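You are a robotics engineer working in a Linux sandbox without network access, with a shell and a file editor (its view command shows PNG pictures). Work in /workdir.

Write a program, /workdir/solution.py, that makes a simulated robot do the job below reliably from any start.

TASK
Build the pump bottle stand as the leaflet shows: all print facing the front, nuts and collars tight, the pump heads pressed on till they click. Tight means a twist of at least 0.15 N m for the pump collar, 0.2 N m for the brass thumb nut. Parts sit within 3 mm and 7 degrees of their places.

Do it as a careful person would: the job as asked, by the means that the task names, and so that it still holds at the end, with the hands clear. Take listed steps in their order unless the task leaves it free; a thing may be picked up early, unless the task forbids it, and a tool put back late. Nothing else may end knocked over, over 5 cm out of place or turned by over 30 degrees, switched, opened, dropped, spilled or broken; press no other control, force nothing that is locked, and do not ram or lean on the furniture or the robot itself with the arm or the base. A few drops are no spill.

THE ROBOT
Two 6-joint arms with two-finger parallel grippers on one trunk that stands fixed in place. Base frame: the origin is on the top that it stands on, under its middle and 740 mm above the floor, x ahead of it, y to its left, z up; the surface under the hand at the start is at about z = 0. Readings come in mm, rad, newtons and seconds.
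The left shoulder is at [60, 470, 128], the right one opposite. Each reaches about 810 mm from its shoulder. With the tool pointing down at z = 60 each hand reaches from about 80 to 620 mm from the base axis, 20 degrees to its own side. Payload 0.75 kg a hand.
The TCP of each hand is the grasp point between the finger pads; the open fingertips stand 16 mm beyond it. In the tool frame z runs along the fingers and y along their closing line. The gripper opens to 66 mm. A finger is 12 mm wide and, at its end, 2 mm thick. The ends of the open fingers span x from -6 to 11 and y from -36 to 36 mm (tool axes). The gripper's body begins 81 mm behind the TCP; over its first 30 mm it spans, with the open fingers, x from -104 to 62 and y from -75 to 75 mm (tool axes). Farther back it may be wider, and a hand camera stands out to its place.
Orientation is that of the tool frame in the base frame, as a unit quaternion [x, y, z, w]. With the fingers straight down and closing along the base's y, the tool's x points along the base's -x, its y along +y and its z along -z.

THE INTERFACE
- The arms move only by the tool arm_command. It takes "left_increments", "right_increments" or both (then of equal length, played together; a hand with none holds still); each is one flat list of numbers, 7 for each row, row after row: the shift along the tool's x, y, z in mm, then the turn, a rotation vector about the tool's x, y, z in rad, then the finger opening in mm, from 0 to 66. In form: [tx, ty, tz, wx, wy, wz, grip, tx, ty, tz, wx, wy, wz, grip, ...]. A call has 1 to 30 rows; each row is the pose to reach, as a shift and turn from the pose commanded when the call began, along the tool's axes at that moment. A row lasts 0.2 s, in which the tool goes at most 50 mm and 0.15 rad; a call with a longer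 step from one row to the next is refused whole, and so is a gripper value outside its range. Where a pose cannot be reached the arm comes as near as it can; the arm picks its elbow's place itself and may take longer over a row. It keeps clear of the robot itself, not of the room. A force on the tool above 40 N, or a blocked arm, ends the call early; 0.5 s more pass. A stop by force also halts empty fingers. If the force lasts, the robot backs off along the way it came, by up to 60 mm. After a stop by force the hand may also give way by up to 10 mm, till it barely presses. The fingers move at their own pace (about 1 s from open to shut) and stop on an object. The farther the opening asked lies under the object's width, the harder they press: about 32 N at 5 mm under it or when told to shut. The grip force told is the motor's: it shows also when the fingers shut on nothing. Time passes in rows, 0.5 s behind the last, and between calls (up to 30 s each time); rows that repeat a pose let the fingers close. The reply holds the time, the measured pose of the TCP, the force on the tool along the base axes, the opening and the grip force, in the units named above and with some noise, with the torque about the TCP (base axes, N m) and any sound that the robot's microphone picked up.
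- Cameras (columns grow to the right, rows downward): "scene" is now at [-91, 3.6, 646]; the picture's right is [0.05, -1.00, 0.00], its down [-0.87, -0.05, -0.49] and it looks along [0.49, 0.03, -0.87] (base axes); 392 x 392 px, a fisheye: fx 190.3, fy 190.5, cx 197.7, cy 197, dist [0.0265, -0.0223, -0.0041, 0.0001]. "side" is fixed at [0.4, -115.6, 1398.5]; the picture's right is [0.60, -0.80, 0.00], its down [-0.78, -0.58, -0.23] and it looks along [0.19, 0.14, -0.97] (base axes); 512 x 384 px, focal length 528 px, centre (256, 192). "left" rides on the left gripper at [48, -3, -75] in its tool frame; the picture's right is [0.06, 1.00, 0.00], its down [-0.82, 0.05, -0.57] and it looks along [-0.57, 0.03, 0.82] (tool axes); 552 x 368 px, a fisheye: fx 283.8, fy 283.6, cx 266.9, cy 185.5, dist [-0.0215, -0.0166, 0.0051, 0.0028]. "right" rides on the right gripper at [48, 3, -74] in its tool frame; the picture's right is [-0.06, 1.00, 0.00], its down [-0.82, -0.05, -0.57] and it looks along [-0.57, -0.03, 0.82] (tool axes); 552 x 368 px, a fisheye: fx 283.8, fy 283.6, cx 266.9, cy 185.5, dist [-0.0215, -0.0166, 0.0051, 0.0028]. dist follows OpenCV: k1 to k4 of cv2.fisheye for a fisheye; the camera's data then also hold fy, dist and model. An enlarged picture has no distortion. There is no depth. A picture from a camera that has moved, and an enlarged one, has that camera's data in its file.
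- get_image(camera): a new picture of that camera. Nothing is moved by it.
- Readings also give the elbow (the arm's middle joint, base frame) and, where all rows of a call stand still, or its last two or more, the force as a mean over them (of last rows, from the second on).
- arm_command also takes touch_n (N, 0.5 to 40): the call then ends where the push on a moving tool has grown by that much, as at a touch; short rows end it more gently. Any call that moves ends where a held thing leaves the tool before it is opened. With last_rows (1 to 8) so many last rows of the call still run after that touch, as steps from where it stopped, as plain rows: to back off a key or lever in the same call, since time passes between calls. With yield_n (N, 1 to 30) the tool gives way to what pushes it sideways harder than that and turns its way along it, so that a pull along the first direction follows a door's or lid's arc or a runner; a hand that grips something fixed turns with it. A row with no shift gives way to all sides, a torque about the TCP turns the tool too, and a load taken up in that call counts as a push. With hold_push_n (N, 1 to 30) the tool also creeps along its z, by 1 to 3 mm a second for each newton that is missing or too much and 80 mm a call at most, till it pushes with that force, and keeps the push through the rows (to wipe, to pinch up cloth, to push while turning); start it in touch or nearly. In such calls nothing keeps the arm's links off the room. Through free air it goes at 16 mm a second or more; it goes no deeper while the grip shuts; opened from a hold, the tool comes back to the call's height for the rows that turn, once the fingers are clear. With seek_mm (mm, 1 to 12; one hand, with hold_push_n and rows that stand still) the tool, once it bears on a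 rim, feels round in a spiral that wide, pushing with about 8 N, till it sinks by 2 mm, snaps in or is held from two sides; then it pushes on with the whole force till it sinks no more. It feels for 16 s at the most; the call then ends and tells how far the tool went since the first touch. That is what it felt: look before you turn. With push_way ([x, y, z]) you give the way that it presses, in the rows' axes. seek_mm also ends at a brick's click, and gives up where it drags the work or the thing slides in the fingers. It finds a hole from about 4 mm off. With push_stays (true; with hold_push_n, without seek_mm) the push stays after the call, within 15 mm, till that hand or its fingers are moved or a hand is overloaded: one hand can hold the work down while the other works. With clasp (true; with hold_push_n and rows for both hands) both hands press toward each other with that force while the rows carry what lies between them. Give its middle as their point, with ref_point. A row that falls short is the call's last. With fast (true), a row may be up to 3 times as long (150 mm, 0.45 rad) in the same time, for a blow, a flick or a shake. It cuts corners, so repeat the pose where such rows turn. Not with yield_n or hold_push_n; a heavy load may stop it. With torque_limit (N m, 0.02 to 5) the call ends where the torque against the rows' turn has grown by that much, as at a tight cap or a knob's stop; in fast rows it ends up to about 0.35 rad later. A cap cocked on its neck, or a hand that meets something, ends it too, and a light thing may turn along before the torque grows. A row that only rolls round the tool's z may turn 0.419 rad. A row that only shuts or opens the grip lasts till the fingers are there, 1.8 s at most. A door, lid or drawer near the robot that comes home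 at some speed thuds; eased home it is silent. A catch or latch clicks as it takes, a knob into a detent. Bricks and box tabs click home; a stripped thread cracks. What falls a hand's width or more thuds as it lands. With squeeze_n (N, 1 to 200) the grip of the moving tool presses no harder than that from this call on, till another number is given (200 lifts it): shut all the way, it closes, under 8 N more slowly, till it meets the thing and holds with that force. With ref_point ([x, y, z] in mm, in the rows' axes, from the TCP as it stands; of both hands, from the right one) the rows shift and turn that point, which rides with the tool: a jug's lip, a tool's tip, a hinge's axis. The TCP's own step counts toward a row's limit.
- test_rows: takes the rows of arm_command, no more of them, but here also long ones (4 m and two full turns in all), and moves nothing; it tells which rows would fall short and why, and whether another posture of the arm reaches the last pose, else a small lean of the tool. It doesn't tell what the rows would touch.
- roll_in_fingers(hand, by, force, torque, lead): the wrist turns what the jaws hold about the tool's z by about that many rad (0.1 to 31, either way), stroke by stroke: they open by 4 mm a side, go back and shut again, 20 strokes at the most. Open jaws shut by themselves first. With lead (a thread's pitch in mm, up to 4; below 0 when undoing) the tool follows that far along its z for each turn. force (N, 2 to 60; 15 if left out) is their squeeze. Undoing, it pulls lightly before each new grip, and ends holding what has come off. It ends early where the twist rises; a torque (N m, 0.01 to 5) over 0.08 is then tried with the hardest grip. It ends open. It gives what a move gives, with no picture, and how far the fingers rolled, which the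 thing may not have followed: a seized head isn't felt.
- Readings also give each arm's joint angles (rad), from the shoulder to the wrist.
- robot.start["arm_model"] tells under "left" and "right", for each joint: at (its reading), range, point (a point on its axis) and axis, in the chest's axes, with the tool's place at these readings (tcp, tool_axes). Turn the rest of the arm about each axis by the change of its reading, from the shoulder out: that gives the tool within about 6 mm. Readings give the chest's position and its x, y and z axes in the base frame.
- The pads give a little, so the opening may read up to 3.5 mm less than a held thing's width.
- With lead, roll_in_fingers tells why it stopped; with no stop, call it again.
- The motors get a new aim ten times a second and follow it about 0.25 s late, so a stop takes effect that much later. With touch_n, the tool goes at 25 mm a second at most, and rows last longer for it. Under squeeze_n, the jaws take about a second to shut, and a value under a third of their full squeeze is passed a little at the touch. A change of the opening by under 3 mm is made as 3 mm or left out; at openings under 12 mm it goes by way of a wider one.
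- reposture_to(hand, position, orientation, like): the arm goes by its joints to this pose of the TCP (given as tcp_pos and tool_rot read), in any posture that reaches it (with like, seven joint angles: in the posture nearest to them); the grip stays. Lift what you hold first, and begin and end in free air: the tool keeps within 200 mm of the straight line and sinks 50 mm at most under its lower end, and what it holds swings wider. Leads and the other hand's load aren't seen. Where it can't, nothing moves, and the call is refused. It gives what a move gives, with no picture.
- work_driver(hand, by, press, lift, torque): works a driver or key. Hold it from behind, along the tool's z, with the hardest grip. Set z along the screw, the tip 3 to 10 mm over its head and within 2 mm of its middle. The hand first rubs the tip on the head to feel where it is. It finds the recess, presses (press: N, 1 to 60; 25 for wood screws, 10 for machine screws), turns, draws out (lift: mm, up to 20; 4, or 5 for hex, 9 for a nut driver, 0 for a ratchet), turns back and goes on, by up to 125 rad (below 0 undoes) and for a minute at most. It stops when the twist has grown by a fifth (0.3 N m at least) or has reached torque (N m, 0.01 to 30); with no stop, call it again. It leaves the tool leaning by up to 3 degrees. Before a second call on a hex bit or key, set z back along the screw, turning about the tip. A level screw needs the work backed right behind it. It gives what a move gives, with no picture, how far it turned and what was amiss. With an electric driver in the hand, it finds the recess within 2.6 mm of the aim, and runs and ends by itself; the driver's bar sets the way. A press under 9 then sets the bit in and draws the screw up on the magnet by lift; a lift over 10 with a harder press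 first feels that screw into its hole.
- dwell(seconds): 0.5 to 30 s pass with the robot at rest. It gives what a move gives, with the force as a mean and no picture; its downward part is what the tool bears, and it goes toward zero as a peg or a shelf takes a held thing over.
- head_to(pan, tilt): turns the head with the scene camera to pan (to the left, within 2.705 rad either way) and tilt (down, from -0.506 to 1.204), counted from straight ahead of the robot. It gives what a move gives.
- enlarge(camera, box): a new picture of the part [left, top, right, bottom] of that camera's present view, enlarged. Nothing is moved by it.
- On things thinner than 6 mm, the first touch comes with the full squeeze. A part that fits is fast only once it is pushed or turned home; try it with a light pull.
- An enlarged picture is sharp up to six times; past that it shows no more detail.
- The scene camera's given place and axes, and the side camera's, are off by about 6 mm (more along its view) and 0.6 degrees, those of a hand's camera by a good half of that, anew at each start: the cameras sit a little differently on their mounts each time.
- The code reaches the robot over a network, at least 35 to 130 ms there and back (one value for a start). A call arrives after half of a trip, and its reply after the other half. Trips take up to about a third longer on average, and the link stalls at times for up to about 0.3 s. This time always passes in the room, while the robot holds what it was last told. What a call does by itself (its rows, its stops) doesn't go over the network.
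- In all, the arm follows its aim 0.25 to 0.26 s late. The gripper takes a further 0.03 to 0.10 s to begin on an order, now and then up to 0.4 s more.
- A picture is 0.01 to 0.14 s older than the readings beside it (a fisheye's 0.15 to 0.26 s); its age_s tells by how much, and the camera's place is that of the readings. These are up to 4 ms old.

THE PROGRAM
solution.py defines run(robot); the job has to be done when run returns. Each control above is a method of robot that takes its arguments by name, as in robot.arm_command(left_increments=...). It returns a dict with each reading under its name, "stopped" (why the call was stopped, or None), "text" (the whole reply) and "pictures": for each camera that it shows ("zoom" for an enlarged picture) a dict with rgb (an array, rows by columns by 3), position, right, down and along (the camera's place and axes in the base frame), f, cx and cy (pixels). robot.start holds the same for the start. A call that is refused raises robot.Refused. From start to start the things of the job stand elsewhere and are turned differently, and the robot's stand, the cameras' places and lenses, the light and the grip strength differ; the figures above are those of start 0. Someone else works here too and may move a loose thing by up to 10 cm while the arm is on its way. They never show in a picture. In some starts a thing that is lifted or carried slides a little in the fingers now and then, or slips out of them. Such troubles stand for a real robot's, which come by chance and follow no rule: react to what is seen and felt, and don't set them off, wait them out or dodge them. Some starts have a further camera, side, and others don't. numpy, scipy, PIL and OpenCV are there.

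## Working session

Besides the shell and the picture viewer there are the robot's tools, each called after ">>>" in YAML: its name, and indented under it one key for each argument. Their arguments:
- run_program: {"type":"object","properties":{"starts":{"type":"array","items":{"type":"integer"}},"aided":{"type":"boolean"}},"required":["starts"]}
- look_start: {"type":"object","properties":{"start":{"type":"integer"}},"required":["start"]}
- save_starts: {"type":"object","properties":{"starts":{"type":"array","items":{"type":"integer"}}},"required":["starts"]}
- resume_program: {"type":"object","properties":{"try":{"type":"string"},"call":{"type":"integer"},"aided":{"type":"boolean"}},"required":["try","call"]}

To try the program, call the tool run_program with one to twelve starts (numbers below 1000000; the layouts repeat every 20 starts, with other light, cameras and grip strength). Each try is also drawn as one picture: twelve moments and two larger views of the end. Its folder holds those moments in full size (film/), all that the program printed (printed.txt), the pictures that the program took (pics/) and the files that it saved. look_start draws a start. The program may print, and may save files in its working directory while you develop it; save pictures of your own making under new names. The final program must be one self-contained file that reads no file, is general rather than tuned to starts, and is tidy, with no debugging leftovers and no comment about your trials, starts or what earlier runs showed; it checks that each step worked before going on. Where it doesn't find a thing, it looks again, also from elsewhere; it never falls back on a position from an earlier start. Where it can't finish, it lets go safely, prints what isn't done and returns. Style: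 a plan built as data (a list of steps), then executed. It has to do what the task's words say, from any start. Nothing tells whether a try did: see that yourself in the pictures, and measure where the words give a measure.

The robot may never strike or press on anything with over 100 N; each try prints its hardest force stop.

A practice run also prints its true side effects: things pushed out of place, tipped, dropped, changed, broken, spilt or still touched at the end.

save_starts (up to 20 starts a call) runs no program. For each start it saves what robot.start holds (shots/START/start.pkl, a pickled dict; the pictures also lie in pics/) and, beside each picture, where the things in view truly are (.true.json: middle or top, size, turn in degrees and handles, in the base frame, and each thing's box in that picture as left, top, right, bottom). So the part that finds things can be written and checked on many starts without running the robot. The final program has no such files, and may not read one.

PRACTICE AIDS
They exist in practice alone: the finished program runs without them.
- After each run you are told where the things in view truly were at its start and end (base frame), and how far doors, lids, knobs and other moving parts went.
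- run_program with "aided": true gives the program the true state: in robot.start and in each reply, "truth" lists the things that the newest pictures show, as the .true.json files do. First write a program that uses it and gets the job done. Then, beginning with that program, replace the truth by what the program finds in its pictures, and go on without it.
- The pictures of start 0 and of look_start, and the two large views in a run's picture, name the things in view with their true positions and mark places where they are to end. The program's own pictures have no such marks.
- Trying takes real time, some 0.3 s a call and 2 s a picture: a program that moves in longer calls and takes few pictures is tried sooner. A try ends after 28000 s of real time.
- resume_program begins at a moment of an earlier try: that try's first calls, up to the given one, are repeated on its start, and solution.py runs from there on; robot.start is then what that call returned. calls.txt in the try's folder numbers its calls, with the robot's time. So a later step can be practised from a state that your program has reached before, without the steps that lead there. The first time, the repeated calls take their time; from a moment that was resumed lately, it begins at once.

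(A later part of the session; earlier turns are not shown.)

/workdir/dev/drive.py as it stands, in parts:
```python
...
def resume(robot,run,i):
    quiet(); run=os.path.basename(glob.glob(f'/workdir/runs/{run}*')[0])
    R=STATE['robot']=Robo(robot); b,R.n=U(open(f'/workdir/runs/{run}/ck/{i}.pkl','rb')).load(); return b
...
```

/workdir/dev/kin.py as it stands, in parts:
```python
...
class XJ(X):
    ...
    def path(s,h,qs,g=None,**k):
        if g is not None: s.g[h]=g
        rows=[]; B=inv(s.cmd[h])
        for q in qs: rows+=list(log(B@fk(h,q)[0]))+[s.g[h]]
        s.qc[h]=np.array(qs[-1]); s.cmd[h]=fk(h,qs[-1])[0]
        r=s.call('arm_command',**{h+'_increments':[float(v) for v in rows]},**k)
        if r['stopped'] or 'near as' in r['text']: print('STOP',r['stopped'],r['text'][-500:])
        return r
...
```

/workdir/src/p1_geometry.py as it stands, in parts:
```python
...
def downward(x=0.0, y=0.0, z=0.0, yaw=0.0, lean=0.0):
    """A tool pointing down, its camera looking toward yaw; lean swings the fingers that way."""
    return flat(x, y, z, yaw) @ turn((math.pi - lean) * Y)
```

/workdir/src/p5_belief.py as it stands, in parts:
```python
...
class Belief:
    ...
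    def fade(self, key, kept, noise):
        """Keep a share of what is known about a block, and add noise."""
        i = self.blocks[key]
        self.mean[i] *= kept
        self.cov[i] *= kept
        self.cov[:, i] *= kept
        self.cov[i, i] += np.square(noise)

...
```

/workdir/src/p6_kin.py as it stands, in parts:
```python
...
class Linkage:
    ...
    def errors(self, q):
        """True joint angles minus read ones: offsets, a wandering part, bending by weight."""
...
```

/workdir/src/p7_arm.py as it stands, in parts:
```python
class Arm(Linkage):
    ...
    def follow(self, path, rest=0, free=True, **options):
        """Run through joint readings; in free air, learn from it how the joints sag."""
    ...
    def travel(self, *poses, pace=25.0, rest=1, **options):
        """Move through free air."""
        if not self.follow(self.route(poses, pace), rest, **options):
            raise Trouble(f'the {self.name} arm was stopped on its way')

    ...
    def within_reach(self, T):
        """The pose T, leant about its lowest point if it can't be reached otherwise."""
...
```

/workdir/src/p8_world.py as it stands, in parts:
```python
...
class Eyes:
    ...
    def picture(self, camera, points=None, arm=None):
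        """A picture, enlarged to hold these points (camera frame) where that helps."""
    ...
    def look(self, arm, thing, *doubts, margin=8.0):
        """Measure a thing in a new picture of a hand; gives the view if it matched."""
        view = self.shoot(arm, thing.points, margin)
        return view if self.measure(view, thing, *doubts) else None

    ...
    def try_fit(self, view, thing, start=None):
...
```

```bash
cd /workdir; cat runs/040*/log.txt | grep -v "stopped=None\|grip [0-9]" | cut -c1-150
```

```text
== 8 left thumb nut call 261 t=0
   [266] see left thumb nut: ok 0.97 s3.4 d=[ 6.3 -1.4 -1. ] [-0.1  0.1 -0.2]
   [268] see left thumb nut: ok 0.98 s0.6 d=[-0.3 -0.  -0.2] [-0.  0.  0.]
   [268] settle True 1 calls miss [1.1 1.7 2.2] -> [-0.5  0.3  2.4] 0.3deg strain 1.6
   [270] settle True 1 calls miss [-2.  -1.5  0.7] -> [-0.7 -1.2  1.2] 0.1deg strain 2.1
   [274] see left thumb nut (held): ok 0.95 s0.6 d=[-0.1  0.5  0.6] [-0.1 -0.1  0. ]
   [277] see left thumb nut (held): ok 0.95 s0.3 d=[0.  0.  0.1] [-0.  -0.1 -0. ]
   [278] see stand: ok 0.85/0.85 s2.3 d=[-0.   1.5  0.1] [-0.1 -0.2  0.2]
   [280] see left thumb nut (held): ok 0.95 s0.1 d=[ 0. -0. -0.] [-0.  0.  0.]
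   [281] see stand: ok 0.93 s2.4 d=[-0.2  0.3  0.1] [ 0.2 -0.2  0.3]
   [281] settle True 1 calls miss [-1.1 -0.7  2.2] -> [-0.4  0.1  1.6] 0.2deg strain 2.8
   wriggled 4 [0.19 0.06 5.46] [-12.9 -19.5  -4.5]
   [290] see stand: ok 0.78/0.86 s2.4 d=[-0.   3.8 -0.8] [-0.2  0.2  1.6]
   [290] see left thumb nut: ok 0.95 s0.7 d=[ 0.3  0.3 -0.4] [ 0.3 -0.1 -0. ]
   regrip gap 4.9 [ 0.77 -0.   13.06]
   [295] arm_command stopped=stopped in row 28 (right hand): the torque grew by the amount asked; the commanded pose is now the measured one: right jo
CK 295
   [299] see stand: ok 0.78/0.78 s2.7 d=[-0.9 -1.1 -0.9] [-0.1  0.  -0.8]
   [299] see left thumb nut: ok 0.92 s0.8 d=[-0.1  0.1 -0.1] [-0.3  0.1 -0. ]
   regrip gap 4.9 [ 3.39  0.01 14.1 ]
   twists [0.06 0.04 0.08 0.06 0.04 0.05 0.06 0.09 0.08 0.06 0.07 0.06 0.08 0.08 0.06 0.07] [ 2.17  0.82 13.85]
   [323] see stand: ok 0.82/0.82 s3.2 d=[-0.6  2.3 -0.4] [-0.1  0.  -0.2]
   [323] see left thumb nut: ok 0.96 s1.3 d=[ 0.1  0.4 -0.2] [ 0.1  0.  -0. ]
   regrip gap 4.6 [ 1.85  0.36 12.91]
   [330] arm_command stopped=stopped in row 28 (right hand): the torque grew by the amount asked; the commanded pose is now the measured one: right jo
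CK 330
   [334] see stand: ok 0.78/0.80 s3.2 d=[-1.1  3.5 -1.3] [ 0.3 -0.   0.2]
   [334] see left thumb nut: ok 0.92 s1.1 d=[-0.1 -0.  -0.1] [-0.4  0.   0. ]
   regrip gap 4.5 [ 3.78  0.37 14.45]
   twists [0.08 0.03 0.07 0.07 0.08 0.07 0.08 0.08 0.08 0.07 0.06 0.09 0.05 0.07 0.07 0.08] [ 2.32  0.97 14.39]
   [357] see stand: ok 0.80/0.79 s4.9 d=[-0.2  1.2 -0.4] [-0.1 -0.1 -1.5]
   [357] see left thumb nut: ok 0.96 s2.1 d=[ 0.1  0.7 -0.5] [ 0.1  0.1 -0.1]
   regrip gap 4.1 [ 1.26 -0.08 14.39]
   [366] see stand: ok 0.78/0.78 s4.9 d=[-2.5 -1.6 -0.4] [-0.1 -0.1 -0.7]
   [366] see left thumb nut: ok 0.96 s1.6 d=[-0.   0.4 -0.9] [ 0.1 -0.2 -0. ]
   regrip gap 3.5 [-0.46 -0.12 14.09]
   [371] arm_command stopped=stopped in row 8 (right hand): the torque grew by the amount asked; the commanded pose is now the measured one: right joi
CK 371
   [375] see stand: ok 0.75/0.86 s2.3 d=[-0.1 -5.1 -0.2] [ 0.1 -0.1 -2.9]
   [375] see left thumb nut: ok 0.90 s1.3 d=[-0.1 -0.3 -0.2] [-0.3  0.2  0. ]
   regrip gap 3.2 [ 4.65  0.34 16.99]
   twists [0.08 0.07 0.08 0.09 0.01 0.08 0.07 0.05 0.08 0.07 0.07 0.08 0.07 0.07 0.06 0.08] [ 2.19  1.11 17.03]
   [399] see stand: ok 0.84/0.83 s4.3 d=[-0.1  5.2 -0.4] [ 0.3 -0.1  0.1]
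   [399] see left thumb nut: ok 0.96 s0.7 d=[ 0.   0.2 -0.1] [ 0. -0. -0.]
   regrip gap 3.1 [-0.16 -0.13 16.21]
   [408] see stand: ok 0.54/0.79 s2.5 d=[-1.3  6.7 -0.6] [0.  0.  1.3]
   [408] see left thumb nut: ok 0.96 s1.0 d=[ 0.2  0.2 -0.6] [-0.1  0.  -0. ]
   regrip gap 2.7 [-0.31  0.13 14.92]
   [414] arm_command stopped=stopped in row 2 (right hand): the torque grew by the amount asked; the commanded pose is now the measured one: right joi
CK 414
   [418] see stand: ok 0.71/0.83 s3.2 d=[ 0.6 -5.8 -0.3] [ 0.3 -0.2 -3.5]
   [418] see left thumb nut: ok 0.92 s1.4 d=[-0.1 -0.3 -0.2] [-0.3  0.1  0. ]
   regrip gap 2.5 [ 4.75  0.51 17.1 ]
   twists [0.05 0.08 0.08 0.1  0.08 0.09 0.1  0.09 0.06 0.09 0.08 0.12 0.09 0.06 0.1  0.06] [ 1.75  0.58 17.35]
   [442] see stand: ok 0.58/0.79 s3.2 d=[-0.2 11.1 -0.8] [0.3 0.  2.3]
   [442] see left thumb nut: ok 0.97 s1.1 d=[ 0.   0.1 -0.1] [ 0.4  0.1 -0. ]
   regrip gap 2.4 [-0.02  0.08 16.67]
   [451] see stand: ok 0.63/0.83 s2.1 d=[ 0.  -2.2 -0.3] [-0.  -0.1 -2.1]
   [451] see left thumb nut: ok 0.95 s0.8 d=[-0.1  0.2 -0.5] [ 0.  -0.2 -0. ]
   regrip gap 2.1 [-0.6   0.16 15.95]
   [457] arm_command stopped=stopped in row 11 (right hand): the torque grew by the amount asked; the commanded pose is now the measured one: right jo
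CK 457
   [461] see stand: ok 0.77/0.79 s1.7 d=[ 0.4 -0.6 -0.9] [ 0.1 -0.1  0. ]
   [461] see left thumb nut: ok 0.91 s1.0 d=[-0.  -0.2 -0.1] [-0.3 -0.   0. ]
   regrip gap 2.0 [ 3.56  0.41 16.94]
   twists [0.09 0.1  0.09 0.08 0.05 0.05 0.08 0.09 0.05 0.1  0.11 0.07 0.07 0.07 0.08 0.08] [ 1.5   0.87 17.19]
   [486] see stand: ok 0.59/0.79 s2.2 d=[-0.3  7.1 -1. ] [ 0.2 -0.1  1.5]
   [486] see left thumb nut: ok 0.96 s0.7 d=[-0.   0.1 -0. ] [ 0.3  0.  -0. ]
   regrip gap 1.9 [-0.76  0.37 18.22]
   [492] arm_command stopped=stopped in row 16 (right hand): the torque grew by the amount asked; the commanded pose is now the measured one: right jo
CK 492
   [496] see stand: ok 0.78/0.78 s2.0 d=[ 0.4  1.8 -0.6] [ 0.3 -0.1  0.5]
   [496] see left thumb nut: ok 0.88/0.88 s1.3 d=[ 0.  -0.3 -0.1] [-0.4 -0.1  0. ]
   regrip gap 1.8 [ 3.57  0.28 18.03]
   twists [0.11 0.21 0.2  0.26 0.25 0.29 0.3  0.35] [ 3.13  0.19 18.63]
   [512] see stand: ok 0.70/0.80 s2.1 d=[ 0.1 -4.6 -0.2] [ 0.1 -0.2 -2.9]
   [512] see left thumb nut: ok 0.88 s1.2 d=[-0.3 -0.3 -0.6] [-0.1  0.1  0. ]
   seated [0.21 0.43 1.29] 0.5596092195122709 -0.0012420369387616931
== 9 right thumb nut call 512 t=932
   [516] see right thumb nut: ok 0.97 s1.8 d=[3.2 0.3 0.1] [ 0.1 -0.1 -0. ]
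   [518] see right thumb nut: ok 0.99 s1.1 d=[-0.2 -0.3  0.3] [-0.  0. -0.]
   [518] settle True 0 calls miss [0.6 0.5 1.5] -> [0.6 0.5 1.5] 0.5deg strain 1.7
   [519] settle True 0 calls miss [-0.8 -0.5  0.4] -> [-0.8 -0.5  0.4] 0.6deg strain 0.6
   [522] see right thumb nut (held): ok 0.96 s0.4 d=[0.  0.4 0.1] [-0.1 -0.1 -0. ]
   [525] see right thumb nut (held): ok 0.94 s0.4 d=[-0.1 -0.  -0. ] [0.  0.1 0. ]
   [526] see stand: ok 0.84/0.78 s6.0 d=[ 1.6  6.4 -0.8] [ 0.8 -0.1 -0.5]
   [528] see right thumb nut (held): ok 0.96 s0.3 d=[-0. -0. -0.] [-0.1  0.  -0. ]
   [529] see stand: ok 0.81/0.85 s3.8 d=[ 0.5 -0.7  1.4] [-0.4  0.2  0.1]
   [529] settle True 6 calls miss [-1.2 -1.6  1.4] -> [0.2 0.9 1.6] 0.3deg strain 7.5
   wriggled 4 [-0.12 -0.28  6.17] [-1.3 -5.   3.2]
   [543] see stand: ok 0.85/0.88 s2.9 d=[ 0.2 -0.   0.2] [-0.  -0.1  1. ]
   [543] see right thumb nut: ok 0.91 s0.3 d=[ 0.1  0.2 -0.1] [ 0.1 -0.3  0. ]
   regrip gap 5.7 [ 0.34 -0.1  11.34]
   [548] arm_command stopped=stopped in row 8 (right hand): the torque grew by the amount asked; the commanded pose is now the measured one: right joi
CK 548
   [552] see stand: ok 0.83/0.82 s5.4 d=[0.9 3.4 0.9] [ 0.  -0.  -1.5]
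   [552] see right thumb nut: ok 0.87/0.87 s1.6 d=[ 0.3 -0.3 -0.5] [-0.2  0.2 -0. ]
   regrip gap 5.3 [ 3.42  0.31 12.88]
   twists [0.08 0.02 0.1  0.08 0.11 0.04 0.05 0.1  0.07 0.06 0.04 0.04 0.05 0.1  0.02 0.09] [ 2.02 -0.22 12.66]
   [577] see stand: ok 0.82/0.85 s3.1 d=[-0.7  1.5  0.5] [0.  0.  0.8]
   [577] see right thumb nut: ok 0.91 s0.7 d=[-0.1  0.2  0.1] [-0.   0.1  0. ]
   regrip gap 5.3 [-0.91  0.22 14.63]
   [585] see stand: ok 0.83/0.83 s3.2 d=[ 0.2  1.4 -0.7] [0.  0.  0.6]
   [585] see right thumb nut: ok 0.93 s0.9 d=[ 0.1  0.2 -0.3] [-0.  -0.1  0. ]
   regrip gap 5.2 [ 1.17  0.28 13.51]
   [589] arm_command stopped=stopped in row 29 (right hand): the torque grew by the amount asked; the commanded pose is now the measured one: right jo
CK 589
   [593] see stand: ok 0.75/0.89 s2.7 d=[ 2.4 -5.9 -0.8] [-0.1 -0.1  3.4]
   [593] see right thumb nut: ok 0.87/0.86 s0.6 d=[ 0.  -0.1 -0.2] [-0.2  0.1 -0. ]
   regrip gap 5.0 [ 4.18  0.98 14.74]
   twists [0.09 0.07 0.09 0.08 0.1  0.08 0.06 0.1  0.06 0.1  0.09 0.06 0.09 0.04 0.05 0.05] [ 3.29  0.15 14.38]
   [616] see stand: ok 0.79/0.84 s2.3 d=[-0.6  2.5 -0.7] [0.2 0.1 0.2]
   [616] see right thumb nut: ok 0.91 s0.5 d=[ 0.   0.1 -0.1] [-0.1 -0.   0. ]
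   regrip gap 5.0 [-0.17  0.27 13.96]
   [621] arm_command stopped=stopped in row 7 (right hand): the torque grew by the amount asked; the commanded pose is now the measured one: right joi
CK 621
   [625] see stand: ok 0.67/0.89 s3.8 d=[ 1.3  9.6 -1. ] [ 0.1 -0.2 -4.6]
   [625] see right thumb nut: ok 0.88/0.88 s0.4 d=[-0.1 -0.1  0. ] [-0.1 -0.1 -0. ]
   regrip gap 5.0 [ 4.56  1.19 15.18]
   twists [0.03 0.11 0.08 0.07 0.07 0.1  0.15 0.11 0.07 0.12 0.15 0.09 0.12 0.12 0.13 0.09] [ 4.12  0.62 14.58]
   [649] see stand: ok 0.70/0.74 s3.0 d=[-1.1  0.3  0.1] [-0.1  0.2  0.8]
   [649] see right thumb nut: ok 0.91 s1.0 d=[ 0.1  0.3 -0.2] [0. 0. 0.]
   regrip gap 4.7 [-1.54  1.05 15.04]
   [654] arm_command stopped=stopped in row 11 (right hand): the torque grew by the amount asked; the commanded pose is now the measured one: right jo
CK 654
   [658] see stand: ok 0.86/0.85 s2.6 d=[ 1.3  0.9 -1. ] [ 0.2 -0.3 -0.4]
   [658] see right thumb nut: ok 0.87/0.88 s0.8 d=[-0.1 -0.2  0. ] [-0.2 -0.  -0. ]
   regrip gap 4.8 [ 5.59  1.19 15.44]
   twists [0.07 0.08 0.1  0.08 0.06 0.06 0.08 0.14 0.1  0.11 0.11 0.14 0.15 0.11 0.16 0.14] [ 4.41 -0.07 14.49]
   [684] see stand: ok 0.69/0.74 s4.0 d=[ 0.4  0.8 -0.3] [-0.2 -0.   1. ]
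   [684] see right thumb nut: ok 0.91 s1.7 d=[ 0.1  0.5 -0.3] [ 0.1 -0.1  0.1]
   regrip gap 4.5 [-2.29  0.76 14.36]
   [688] arm_command stopped=stopped in row 5 (right hand): the torque grew by the amount asked; the commanded pose is now the measured one: right joi
CK 688
   [692] see stand: ok 0.84/0.82 s1.9 d=[ 1.3 -0.2 -0.5] [ 0.  -0.2 -0.3]
   [692] see right thumb nut: ok 0.85/0.87 s0.5 d=[ 0.  -0.1 -0. ] [-0.  -0.1 -0. ]
   regrip gap 4.5 [ 6.61  2.46 16.39]
   twists [0.06 0.11 0.04 0.07 0.11 0.07 0.11 0.12 0.09 0.11 0.18 0.12 0.11 0.05 0.05 0.07] [ 5.69  0.69 15.14]
   [718] see stand: ok 0.63/0.69 s2.3 d=[-0.2  1.4  0.2] [0.  0.1 0.5]
   [718] see right thumb nut: ok 0.89 s0.6 d=[ 0.   0.1 -0.1] [-0.1  0.1  0. ]
   regrip gap 4.4 [-3.64  0.48 15.47]
   [722] arm_command stopped=stopped in row 6 (right hand): the torque grew by the amount asked; the commanded pose is now the measured one: right joi
CK 722
   [726] see stand: ok 0.80/0.81 s1.7 d=[ 1.  -0.3 -0.4] [ 0.1 -0.1  0.2]
   [726] see right thumb nut: ok 0.87/0.87 s0.4 d=[-0.  -0.1  0. ] [-0.1 -0.  -0. ]
   regrip gap 4.4 [ 7.77  3.21 16.88]
   twists [0.09 0.03 0.08 0.04 0.03 0.04 0.12 0.15 0.13 0.15 0.11 0.16 0.07 0.2  0.19 0.18] [ 6.63  0.71 15.43]
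   [752] see stand: ok 0.64/0.72 s1.1 d=[ 0.7 -1.9 -0.4] [ 0.  -0.   1.7]
   [752] see right thumb nut: ok 0.94 s0.1 d=[-0.  0. -0.] [-0.  0.  0.]
   regrip gap 4.4 [-4.65  0.65 14.59]
   [757] arm_command stopped=stopped in row 4 (right hand): the torque grew by the amount asked; the commanded pose is now the measured one: right joi
CK 757
   [761] see stand: ok 0.77/0.76 s1.8 d=[ 1.2  0.6 -0.2] [ 0.1 -0.2 -0.3]
   [761] see right thumb nut: ok 0.86/0.86 s0.5 d=[ 0.  -0.2  0. ] [-0.1 -0.  -0. ]
   regrip gap 4.4 [ 8.36  3.94 17.57]
   twists [-0.04  0.06  0.11  0.11  0.15  0.1   0.19  0.3   0.15  0.26  0.25  0.31] [ 8.06  2.06 15.61]
   [783] see stand: ok 0.82/0.82 s3.2 d=[ 0.  -0.8 -0.4] [-0.1 -0.   0.7]
   [783] see right thumb nut: ok 0.85/0.80 s0.9 d=[-0.2  0.3  0. ] [-0.1  0.2  0. ]
   seated [0.19 0.27 4.37] 0.4509326001955765 -0.0005766312994571544
== 10 shampoo pump body call 783 t=1334
   [787] see shampoo pump body: ok 0.77/0.77 s1.0 d=[0.9 0.3 0.4] [-0.1 -0.1  0. ]
   [789] see shampoo pump body: ok 0.77/0.82 s2.5 d=[-1.2 -0.1  0.6] [ 0.  -0.1  0. ]
   [789] settle True 0 calls miss [-0.4  0.4  3.1] -> [-0.4  0.4  3.1] 0.8deg strain 1.4
   [790] settle True 2 calls miss [-2.3  0.6 -0.3] -> [-1.5  0.5  0.6] 0.5deg strain 4.1
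   [795] see shampoo pump body (held): ok 0.79/0.79/0.73/0.73 s1.4 d=[0.2 0.9 1. ] [-1.  -0.2  0. ]
   [798] see shampoo pump body (held): ok 0.81/0.80/0.79/0.74 s0.3 d=[ 0.  -0.  -0.1] [ 0. -0.  0.]
   [799] see stand: ok 0.74/0.74 s3.1 d=[-2.1  1.4  0.9] [-0.1  0.1  0.3]
   [799] see shampoo bottle: ok 0.94 s2.0 d=[-0.3  0.7 -0.2] [-0.   0.2 -0. ]
   [801] see shampoo pump body (held): ok 0.78/0.78/0.75/0.75 s0.7 d=[ 0.  -0.1 -0. ] [-0.1 -0.1  0. ]
   [802] see stand: ok 0.78/0.75 s1.0 d=[ 0.3 -0.  -0.2] [ 0.  -0.1  0. ]
   [802] see shampoo bottle: ok 0.98 s2.5 d=[0.  0.4 0.3] [ 0.4 -0.1 -0.3]
   [802] settle True 1 calls miss [-0.8 -0.4 -0.5] -> [ 0.6 -0.5 -0.5] 0.3deg strain 1.2
   wriggled 93 [ 1.74 -0.25 87.86] [-2.1 -3.  -0.7]
   sank 79.857152435616 [ 0.27 -2.51 71.47] [ 5.5 12.6  8.1]
   sank 63.46861713201443 [ 0.4  -2.29 51.82] [ 6.7 15.   6.2]
   sank 43.820835830981935 [ 0.61 -1.86 31.09] [ 7.7 14.   6. ]
   sank 23.09352878895936 [ 0.57 -1.21 12.3 ] [ 5.9 11.7  4.1]
   sank 4.300781046031091 [ 0.44 -1.33  0.9 ] [ 5.7 10.6 11.4]
   [813] see stand: ok 0.66/0.65 s1.1 d=[ 0.4 -0.2  0.4] [-0.1  0.   0.1]
   [813] see shampoo bottle: ok 0.99 s0.5 d=[-0.   0.1  0. ] [-0.  0. -0.]
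   [813] see shampoo pump body: ok 0.83/0.83 s1.1 d=[ 0.6 -0.5 -0.4] [-0.5  0.2  0. ]
   seated [ 0.56 -0.52  0.54] 0.5201096743404211 -0.0007599596537169558
== 11 conditioner pump body call 813 t=1399
   [817] see conditioner pump body: ok 0.83/0.83 s2.1 d=[ 0.7 -0.7  1.1] [ 0.1 -0.4  0. ]
   [819] see conditioner pump body: ok 0.82/0.76 s1.4 d=[-0.3  0.5  0.5] [ 0.  -0.1  0. ]
   [819] settle True 0 calls miss [-0.2 -0.8  2.4] -> [-0.2 -0.8  2.4] 0.2deg strain 1.9
   [820] settle True 0 calls miss [-0.4 -1.   0.8] -> [-0.4 -1.   0.8] 0.3deg strain 1.0
   [823] see conditioner pump body (held): ok 0.67/0.67/0.63/0.64 s0.8 d=[ 0.1 -0.7  0.7] [ 0.3 -0.1  0. ]
   [826] see conditioner pump body (held): ok 0.75/0.78/0.77/0.73 s0.7 d=[-0.  -0.2 -0.3] [ 0. -0.  0.]
   [827] see stand: ok 0.70/0.70 s2.6 d=[-0.2 -0.3  1. ] [-0.3 -0.  -0.2]
   [827] see conditioner bottle: ok 0.95 s3.8 d=[-0.5  1.3  0.3] [ 0.4  0.2 -0. ]
   [829] see conditioner pump body (held): ok 0.76/0.77/0.72/0.72 s0.5 d=[-0.  -0.1 -0.2] [ 0.1 -0.   0. ]
   [830] see stand: ok 0.75/0.76 s0.5 d=[ 0.2 -0.1  0. ] [-0.   0.   0.1]
   [830] see conditioner bottle: ok 0.97 s0.8 d=[ 0.1  0.2 -0.1] [ 0.1 -0.   0. ]
   [830] settle True 0 calls miss [ 0.5 -0.2 -1.4] -> [ 0.5 -0.2 -1.4] 0.1deg strain 0.9
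   wriggled 93 [ 2.06  0.08 88.55] [-1.8 -6.  -2. ]
   sank 80.5475258382057 [ 1.01 -1.21 77.38] [3.1 8.6 6.9]
   sank 69.37801245414528 [ 0.57 -1.06 62.24] [ 2.5 11.9  6.3]
   sank 54.2383519450602 [ 0.1  -1.36 46.32] [ 4.  12.2  5.4]
   sank 38.31983266992975 [ 0.04 -0.57 29.52] [ 3.9 12.2  5.9]
   sank 21.522604193993004 [-0.49 -1.32 16.3 ] [2.5 9.3 5.7]
   sank 8.298128295070228 [ 0.18 -1.06  6.58] [1.6 7.2 5.7]
   sank -1.419824093632542 [ 0.43 -1.91  0.72] [ 4.  10.  13.7]
   [842] see stand: ok 0.72/0.71 s1.9 d=[ 0.2 -0.7  0.4] [-0.2  0.1 -0. ]
   [842] see conditioner bottle: ok 0.96 s0.3 d=[ 0.1  0.  -0. ] [ 0.  -0.   0.1]
   [842] see conditioner pump body: ok 0.82/0.83 s0.9 d=[ 0.2 -0.6  0.4] [-0.3  0.1 -0. ]
   seated [ 0.2  -0.62  1.14] 0.3091925296964563 -0.00034935545707768346
== 12 body wash pump body call 842 t=1464
   [846] see body wash pump body: ok 0.79/0.79 s1.5 d=[ 0.6 -0.6  1. ] [ 0.  -0.3  0. ]
   [848] see body wash pump body: ok 0.82/0.79 s0.9 d=[-0.3 -0.1  0.3] [-0.  -0.1  0. ]
   [848] settle True 1 calls miss [-0.4 -1.2 -0.2] -> [-0.6 -0.9  0.2] 0.4deg strain 1.7
   [850] settle True 0 calls miss [-0.3  0.  -0.1] -> [-0.3  0.  -0.1] 0.4deg strain 0.2
   [853] see body wash pump body (held): ok 0.73/0.76/0.76/0.76 s2.1 d=[-0.1 -2.  -1.4] [ 0.7 -0.1  0. ]
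   [856] see body wash pump body (held): ok 0.79/0.78/0.75/0.77 s0.9 d=[0.  0.1 0.4] [ 0. -0.  0.]
   [857] see stand: ok 0.77/0.80 s1.2 d=[-0.5 -0.5  0.7] [-0.1  0.1 -0. ]
   [857] see body wash bottle: ok 1.00 s1.9 d=[0.1 0.6 0.1] [ 0.3  0.  -0. ]
   [859] see body wash pump body (held): ok 0.78/0.75/0.75/0.75 s1.2 d=[0.  0.3 0.5] [-0. -0.  0.]
   [860] see stand: ok 0.81/0.82 s1.5 d=[-0.4 -0.7 -0.1] [-0.1  0.1 -0.1]
   [860] see body wash bottle: ok 1.00 s0.7 d=[0.  0.2 0. ] [0.1 0.  0. ]
   [860] settle True 5 calls miss [ 0.1  0.1 -2.4] -> [0.8 0.3 0.2] 0.3deg strain 3.7
   wriggled 93 [ 1.03  0.2  86.74] [ -4.4 -15.3  -9.5]
   sank 78.74469218842998 [ 1.92 -1.32 70.64] [ 1.7 10.7  5.5]
   sank 62.64016106777217 [ 1.39 -1.08 52.63] [ 3.9 13.2  6.5]
   sank 44.632803339392154 [ 1.57 -0.52 32.21] [ 3.4 15.7  5.3]
   sank 24.2124086366847 [ 0.93 -0.93 16.66] [ 2.1 11.4  4.9]
   sank 8.662382812170051 [ 0.57 -0.13  4.68] [2.3 8.1 5.7]
   sank -2 [ 0.86 -1.39  0.32] [ 3.  11.3 15.1]
   [876] see stand: ok 0.79/0.80 s1.6 d=[ 0.7 -0.4  0.4] [-0.1  0.  -0.2]
   [876] see body wash bottle: ok 0.97 s0.3 d=[0.1 0.  0. ] [-0.   0.   0.1]
   [876] see body wash pump body: ok 0.81/0.83 s1.0 d=[0.2 0.6 1.2] [-0.1  0.1  0. ]
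   seated [0.16 0.58 1.51] 0.1822443854930662 -0.00014491800827035238
== 13 shampoo pump collar call 876 t=1536
   [880] see shampoo pump collar: ok 0.98 s2.2 d=[ 0.1 -1.3  1.3] [ 0.1 -0.1 -0. ]
   [882] see shampoo pump collar: ok 0.97 s0.6 d=[-0.2  0.2  0.1] [ 0.  0. -0.]
   [882] settle True 1 calls miss [-2.2 -0.1 -1. ] -> [-1.  -0.5  0.2] 0.3deg strain 1.6
   [884] settle True 1 calls miss [-1.3 -0.7 -0. ] -> [-1.1 -0.5  0.3] 0.3deg strain 1.7
   [888] see shampoo pump collar (held): ok 0.96 s0.5 d=[0.2 0.1 0.2] [-0.3 -0.2 -0. ]
   [891] see shampoo pump collar (held): ok 0.93 s0.1 d=[-0.  0. -0.] [ 0. -0. -0.]
   [892] see stand: ok 0.75/0.76 s1.5 d=[-1.5 -0.7 -0. ] [-0.1  0.2  0. ]
   [892] see shampoo pump body: ok 0.88 s1.7 d=[ 0.   0.  -0.6] [-0.1  0.1 -0. ]
   [894] see shampoo pump collar (held): ok 0.95 s0.3 d=[-0.   0.   0.1] [0.  0.1 0. ]
   [895] see stand: ok 0.79/0.78 s2.0 d=[-0.3 -0.   0.4] [-0.  -0.1  0.4]
   [895] see shampoo pump body: ok 0.96 s0.7 d=[-0.1 -0.2 -0.2] [-0. -0.  0.]
   [895] settle True 1 calls miss [ 0.5 -1.3 -0.8] -> [-0.4 -0.6  0.5] 0.6deg strain 2.2
   wriggled 36 [-0.74  0.54 31.13] [-4.  -7.7 -2.3]
   sank 23.133909382952623 [-0.96 -0.05 21.24] [4.5 8.2 6.1]
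   sank 13.239002898493709 [-0.55 -0.16 12.97] [2.8 5.4 6. ]
   sank 5 [-0.45 -1.88 10.1 ] [ 5.6 13.  17.3]
   wriggled 4.0951894992355165 [-0.35 -0.67  7.12] [ -6.  -11.5  -0.6]
   [909] see stand: ok 0.52/0.68 s2.4 d=[-0.2  1.9  1.2] [ 0.  -0.   2.7]
   [909] see shampoo pump collar: ok 0.93 s0.3 d=[ 0.1 -0.1  0.2] [ 0.2 -0.4  0. ]
   regrip gap 5.7 [ 0.27 -0.04 12.19]
   [917] see stand: ok 0.63/0.63 s1.9 d=[-0.1  0.4 -0.5] [ 0.1 -0.1 -0. ]
   [917] see shampoo pump collar: ok 0.94 s2.6 d=[ 0.4  0.5 -2.1] [-0.1  0.1 -0. ]
   regrip gap 3.7 [-0.54  0.09 17.21]
   [922] arm_command stopped=stopped in row 26 (right hand): the torque grew by the amount asked; the commanded pose is now the measured one: right jo
CK 922
   [926] see stand: ok 0.71/0.68 s2.9 d=[-0.   0.3 -1.4] [-0.1  0.1 -0.1]
   [926] see shampoo pump collar: ok 0.93 s1.6 d=[ 0.1  0.1 -0.2] [-0.5  0.1 -0. ]
   regrip gap 3.6 [ 3.12  0.56 15.82]
   twists [0.09 0.33] [ 2.95  0.37 15.94]
   [936] see stand: ok 0.61/0.79 s0.6 d=[-0.4 -2.7  0. ] [-0.   0.  -3.3]
   [936] see shampoo pump body: ok 0.76 s3.0 d=[0.  0.1 0.7] [0.5 0.3 0. ]
   [936] see shampoo pump collar: ok 0.93 s0.5 d=[ 0.   0.1 -0. ] [ 0.1 -0.2 -0. ]
   seated [0.41 0.42 3.52] 0.4863022046319945 0.0009878553843893853
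== 14 conditioner pump collar call 936 t=1668
   [941] see conditioner pump collar: ok 0.98 s3.0 d=[ 0.9 -1.4  1.8] [ 0.2 -0.1 -0. ]
   [943] see conditioner pump collar: ok 0.98 s0.4 d=[-0.1 -0.1 -0.1] [ 0.  0. -0.]
   [943] settle True 1 calls miss [-1.4 -0.1 -0.6] -> [-0.9  0.  -0.2] 0.3deg strain 1.0
   [945] settle True 0 calls miss [-0.4 -0.4 -0.3] -> [-0.4 -0.4 -0.3] 0.2deg strain 0.3
   [948] see conditioner pump collar (held): ok 0.95 s0.4 d=[ 0.1 -0.3 -0.3] [-0.3 -0.1 -0. ]
   [951] see conditioner pump collar (held): ok 0.57/0.94 s2.2 d=[-0.   0.6 -4. ] [ 1.5  0.1 -0. ]
   [952] see stand: ok 0.73/0.74 s1.5 d=[0.5 0.3 0.7] [-0.1  0.   0.1]
   [952] see conditioner pump body: ok 0.91 s5.7 d=[ 0.1  1.6 -1. ] [-0.2  0.1  0. ]
   [954] see conditioner pump collar (held): ok 0.94 s0.2 d=[-0. -0. -0.] [-0.  0. -0.]
   [955] see stand: ok 0.76/0.75 s1.9 d=[-0.1 -0.8 -0.8] [-0. -0. -0.]
   [955] see conditioner pump body: ok 1.00 s1.1 d=[ 0.3 -0.1 -0.1] [-0.  0.  0.]
   [955] settle True 1 calls miss [-0.4  0.3 -2. ] -> [ 0.1  0.3 -0.2] 0.1deg strain 3.9
   wriggled 36 [ 1.15 -0.51 34.13] [-2.3 -4.9 -1. ]
   sank 26.126523097507203 [ 0.95 -0.01 26.02] [2.  6.2 6.2]
   sank 18.01544135748989 [ 1.09 -0.38 18.62] [1.7 3.9 6.8]
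   sank 10.6215992320912 [ 0.82 -0.4  13.04] [1.2 4.6 6.2]
   sank 5.043682973697315 [-0.16 -1.1   8.97] [ 3.5 10.  13.6]
   [968] see stand: ok 0.53/0.65 s2.4 d=[ 0.1 -1.2  0.4] [0.2 0.  2.6]
   [968] see conditioner pump collar: ok 0.92 s0.3 d=[ 0.1 -0.2  0.1] [-0.1 -0.2  0. ]
   regrip gap 7.0 [-1.09 -0.1  11.08]
   [976] see stand: ok 0.63/0.62 s2.5 d=[-0.8 -0.2  0.4] [-0.1 -0.1 -0.5]
   [976] see conditioner pump collar: ok 0.95 s4.9 d=[ 0.3  1.2 -3. ] [ 0.1  0.2 -0. ]
   regrip gap 4.0 [-0.67  0.35 15.12]
   [980] arm_command stopped=stopped in row 26 (right hand): the torque grew by the amount asked; the commanded pose is now the measured one: right jo
CK 980
   [984] see stand: ok 0.76/0.76 s2.2 d=[-0.3  0.7 -1.3] [ 0.1 -0.   0.4]
   [984] see conditioner pump collar: ok 0.93 s1.3 d=[ 0.  -0.1 -0.1] [-0.4 -0.1  0. ]
   regrip gap 3.8 [ 4.1   0.57 15.2 ]
   twists [0.14 0.3  0.5 ] [ 3.86  0.26 15.23]
   [995] see stand: ok 0.60/0.85 s1.4 d=[ 0.3 -0.1 -0.4] [-0.  -0.  -2.4]
   [995] see conditioner pump body: ok 0.76 s3.7 d=[ 0.1 -0.1  1. ] [ 0.4  0.1 -0. ]
   [995] see conditioner pump collar: ok 0.92 s0.9 d=[-0.2  0.2  0.1] [-0.3  0.2 -0. ]
   seated [0.22 0.76 3.93] 0.572587532373975 -0.0003220286548012311
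== 15 body wash pump collar call 995 t=1799
   [1001] see body wash pump collar: ok 0.88 s2.5 d=[ 1.  -1.2  1.3] [-0.1 -0.   0. ]
   [1003] see body wash pump collar: ok 0.92 s0.7 d=[0.3 0.1 0.3] [ 0.  -0.1 -0. ]
   [1003] settle True 0 calls miss [-0.8 -0.6 -0.5] -> [-0.8 -0.6 -0.5] 0.3deg strain 0.9
   [1004] settle True 0 calls miss [-1.5 -0.4  1.1] -> [-1.5 -0.4  1.1] 0.3deg strain 1.2
   [1007] see body wash pump collar (held): ok 0.88 s0.6 d=[ 0.1 -0.3 -0.5] [-0.4 -0.  -0. ]
   [1011] see body wash pump collar (held): ok 0.93 s0.9 d=[-0.1  0.1  0.1] [0.  0.2 0. ]
   [1012] see stand: ok 0.75/0.70 s3.6 d=[0.9 1.1 1.9] [0.1 0.  0.2]
   [1012] see body wash pump body: ok 0.76 s2.2 d=[-0.  -0.4 -0.8] [ 0.1  0.2 -0. ]
   [1014] see body wash pump collar (held): ok 0.94 s0.3 d=[-0.  0.  0.] [0.1 0.1 0. ]
   [1015] see stand: ok 0.80/0.80 s3.4 d=[-0.2  0.  -1.8] [ 0.  -0.1  0.2]
   [1015] see body wash pump body: ok 1.00 s1.7 d=[ 0.1 -0.6 -0.1] [-0. -0. -0.]
   [1015] settle True 3 calls miss [ 2.2 -0.5 -3.2] -> [ 0.5  0.2 -0.6] 0.2deg strain 4.5
   wriggled 36 [ 2.9  -0.56 32.43] [3.8 9.9 5.4]
   sank 24.42635310925138 [ 2.17 -0.12 20.28] [ 2.1 10.8  5.1]
   sank 12.277603058254243 [ 1.    0.02 14.04] [0.9 2.4 5.2]
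   sank 6.0415645871555625 [ 0.57 -0.89 11.87] [ 2.4 11.8 16.9]
   wriggled 5.869644268005629 [-0.01 -0.98  8.7 ] [ 1.5  5.1 10.1]
   [1031] see stand: ok 0.66/0.68 s1.7 d=[ 1.  -0.2 -0.2] [-0.  -0.2  0.1]
   [1031] see body wash pump collar: ok 0.95 s0.3 d=[-0.   0.2 -0.1] [ 0.4 -0.   0. ]
   regrip gap 7.1 [ 0.03  0.21 13.11]
   [1039] see stand: FAIL 0.55/0.60 s2.7 d=[-1.  -3.   0.7] [-0.1 -0.   2.4]
   [1039] see body wash pump collar: ok 0.96 s2.9 d=[-0.6  0.4 -2.4] [-0.1 -0.  -0. ]
   regrip gap 4.9 [-0.43  0.65 13.17]
   [1041] arm_command stopped=stopped in row 25 (right hand): the torque grew by the amount asked; the commanded pose is now the measured one: right j
CK 1041
   [1045] see stand: ok 0.57/0.66 s2.0 d=[ 0.7 -2.8 -0.5] [-0.  -0.1  3. ]
   [1045] see body wash pump collar: ok 0.92 s1.9 d=[ 0.   0.  -1.9] [-0.5 -0.2  0. ]
   regrip gap 3.0 [ 3.22 -0.05 13.99]
   twists [0.11 0.33] [ 3.23 -0.19 14.02]
   [1057] see stand: ok 0.53/0.83 s1.1 d=[0.2 2.9 0.2] [-0.1  0.  -2.8]
   [1057] see body wash pump body: ok 0.81 s2.3 d=[-0.5  0.6  0.3] [0.1 0.1 0. ]
   [1057] see body wash pump collar: ok 0.91 s0.8 d=[0.1 0.2 0.3] [-0.1  0.3  0. ]
   seated [-0.24  0.47  3.2 ] 0.3054095216995604 -3.893859833134211e-05
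== end call 1057 t=1952
```

```bash
cd /workdir; cat > solution.py <<'E'
import sys; sys.path.insert(0,'/workdir/dev')
from drive import *
def run(robot):
    t0=time.time()
    b=resume(robot,'035_start108',13); a=b.arms['right']; B=b.belief
    a.travel(a.within_reach(downward(260,-40,215,70*DEG)),grip=50); q0=a.q.copy(); b.eyes.look(a,b.stand,NUDGED)
    mean,cov=B.mean.copy(),B.cov.copy()
    for j,d in ((5,.5),(5,2.0),(3,.2),(4,.2),(0,.1),(2,.06)):
        for s in (1,-1,1,-1):
            e=np.eye(6)[j]*s*d
            a.follow([q0-e],1); a.follow(list(np.linspace(q0-e,q0,5)[1:]),2)
            B.mean,B.cov=mean.copy(),cov.copy()
            B.fade(a.keys[1],1,[.01,.004,.004,.02,.02,.04]); before=a.errors(a.q); v=b.eyes.picture('right',None,a); fit=b.eyes.try_fit(v,b.stand)
            T0=a.tool; B.mean=fit.mean; print('j',j,d,s,'share %.2f'%fit.share,'err mrad',((a.errors(a.q)-before)*1000).round(),'tcp',(a.tool-T0)[:3,3].round(1))
            B.mean,B.cov=mean.copy(),cov.copy()
    print('real',time.time()-t0,time.process_time())
E
```

```text
(no output)
```

>>> resume_program:
  try: "035_start108"
  call: 362

```text
start 108: the program ran to its end; ended at 967 s after 74 calls; force stops 0; side effects: none; picture: runs/041_start108/film.png
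truly, at the start (base frame, mm): bottle stand middle [331.0, 15.0, 62.0], turned -143.0 degrees; shampoo bottle middle [388.0, 331.0, 65.0], turned 111.0 degrees; shampoo sign middle [231.0, 257.0, 17.0], turned -89.0 degrees; pump body middle [440.0, -200.0, 72.0], turned -90.0 degrees; conditioner bottle middle [417.0, 225.0, 65.0], turned -33.0 degrees; conditioner sign middle [230.0, 397.0, 17.0], turned -89.0 degrees; pump body middle [440.0, -270.0, 72.0], turned -90.0 degrees; body wash bottle middle [405.0, 413.0, 65.0], turned -89.0 degrees; body wash sign middle [231.0, 327.0, 17.0], turned -89.0 degrees; pump body middle [440.0, -340.0, 72.0], turned -90.0 degrees; locking bar middle [306.0, 328.0, 18.0], turned -89.0 degrees; pump collar middle [305.0, -200.0, 13.0], turned -90.0 degrees; pump head middle [364.0, -200.0, 17.0], turned -90.0 degrees; pump collar middle [305.0, -270.0, 13.0], turned -90.0 degrees; pump head middle [364.0, -270.0, 17.0], turned -90.0 degrees; pump collar middle [305.0, -340.0, 13.0], turned -90.0 degrees
truly, at the end (base frame, mm): bottle stand middle [236.0, 8.0, 62.0], turned 161.0 degrees; shampoo bottle middle [295.0, -12.0, 69.0], turned 162.0 degrees; shampoo sign middle [307.0, 24.0, 21.0], turned 161.0 degrees; pump body middle [295.0, -12.0, 96.0], turned -49.0 degrees; conditioner bottle middle [236.0, 9.0, 69.0], turned 162.0 degrees; conditioner sign middle [248.0, 44.0, 21.0], turned 161.0 degrees; pump body middle [235.0, 9.0, 96.0], turned -49.0 degrees; body wash bottle middle [178.0, 28.0, 69.0], turned 161.0 degrees; body wash sign middle [190.0, 64.0, 21.0], turned 162.0 degrees; pump body middle [177.0, 27.0, 96.0], turned -27.0 degrees; locking bar middle [236.0, 8.0, 111.0], turned -18.0 degrees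; pump collar middle [305.0, -200.0, 13.0], turned -90.0 degrees; pump head middle [364.0, -200.0, 17.0], turned -90.0 degrees; pump collar middle [304.0, -270.0, 13.0], turned -90.0 degrees; pump head middle [364.0, -270.0, 17.0], turned -90.0 degrees; pump collar middle [304.0, -340.0, 13.0], turned -90.0 degrees
```

```bash
cd /workdir; cat runs/041*/log.txt | cut -c1-150
```

```text
   [364] see stand: ok 0.86 s1.6 d=[-0.3  0.2  1.1] [-0.  -0.  -0.1]
j 5 0.5 1 share 0.84 err mrad [ 1. -0.  0.  0. -1.  0.] tcp [-0.3  0.2 -0. ]
j 5 0.5 -1 share 0.89 err mrad [-0.  0.  1.  1. -1.  1.] tcp [-0.1  0.1 -0.5]
j 5 0.5 1 share 0.87 err mrad [ 0. -0.  1.  0. -2.  1.] tcp [-0.2  0.1 -0.4]
j 5 0.5 -1 share 0.86 err mrad [-1. -0.  1.  2.  0.  0.] tcp [-0.2 -0.1 -0. ]
j 5 2.0 1 share 0.87 err mrad [-0.  0.  0.  2. -0.  1.] tcp [-0.1  0.1 -0.2]
j 5 2.0 -1 share 0.88 err mrad [ 1. -0.  0. -1.  0.  2.] tcp [-0.3  0.  -0.1]
j 5 2.0 1 share 0.87 err mrad [-0. -0.  1.  1. -1. -0.] tcp [-0.2  0.1 -0.1]
j 5 2.0 -1 share 0.88 err mrad [-0.  0.  1.  2. -0.  2.] tcp [-0.2  0.  -0.2]
j 3 0.2 1 share 0.90 err mrad [-1. -0.  1.  2. -1.  2.] tcp [ 0.   0.  -0.3]
j 3 0.2 -1 share 0.88 err mrad [ 1.  0.  1. -1.  0.  3.] tcp [-0.3  0.  -0.4]
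j 3 0.2 1 share 0.87 err mrad [ 0.  0.  1.  1. -1.  2.] tcp [-0.4  0.2 -0.5]
j 3 0.2 -1 share 0.86 err mrad [-0. -0.  1.  1.  0.  1.] tcp [-0.2 -0.1 -0.2]
j 4 0.2 1 share 0.88 err mrad [-1.  0.  1.  2. -1.  0.] tcp [-0.1  0.  -0.3]
j 4 0.2 -1 share 0.85 err mrad [0. 0. 1. 0. 0. 4.] tcp [-0.2 -0.1 -0.2]
j 4 0.2 1 share 0.89 err mrad [-0. -0.  1.  1. -0.  1.] tcp [-0.3  0.  -0.1]
j 4 0.2 -1 share 0.86 err mrad [ 1. -0.  1. -1. -1.  1.] tcp [-0.2  0.2 -0.2]
j 0 0.1 1 share 0.86 err mrad [ 0. -0.  0.  0. -1.  2.] tcp [-0.2  0.1 -0. ]
j 0 0.1 -1 share 0.87 err mrad [-1. -0.  1.  2. -1.  2.] tcp [-0.   0.  -0.3]
j 0 0.1 1 share 0.88 err mrad [-0. -0.  1.  1. -0.  1.] tcp [-0.2 -0.1 -0.1]
j 0 0.1 -1 share 0.88 err mrad [ 1. -0.  1. -1. -1.  1.] tcp [-0.2  0.1 -0.3]
j 2 0.06 1 share 0.86 err mrad [-0. -0.  1.  1. -1.  2.] tcp [-0.   0.1 -0.3]
j 2 0.06 -1 share 0.83 err mrad [ 0. -0.  1.  0. -1.  3.] tcp [-0.1  0.  -0.2]
j 2 0.06 1 share 0.85 err mrad [ 0. -0.  1.  1.  0.  1.] tcp [-0.4 -0.1 -0.1]
j 2 0.06 -1 share 0.86 err mrad [0. 0. 0. 0. 0. 1.] tcp [-0.2 -0.  -0.1]
real 267.3254804611206 130.0679181
```

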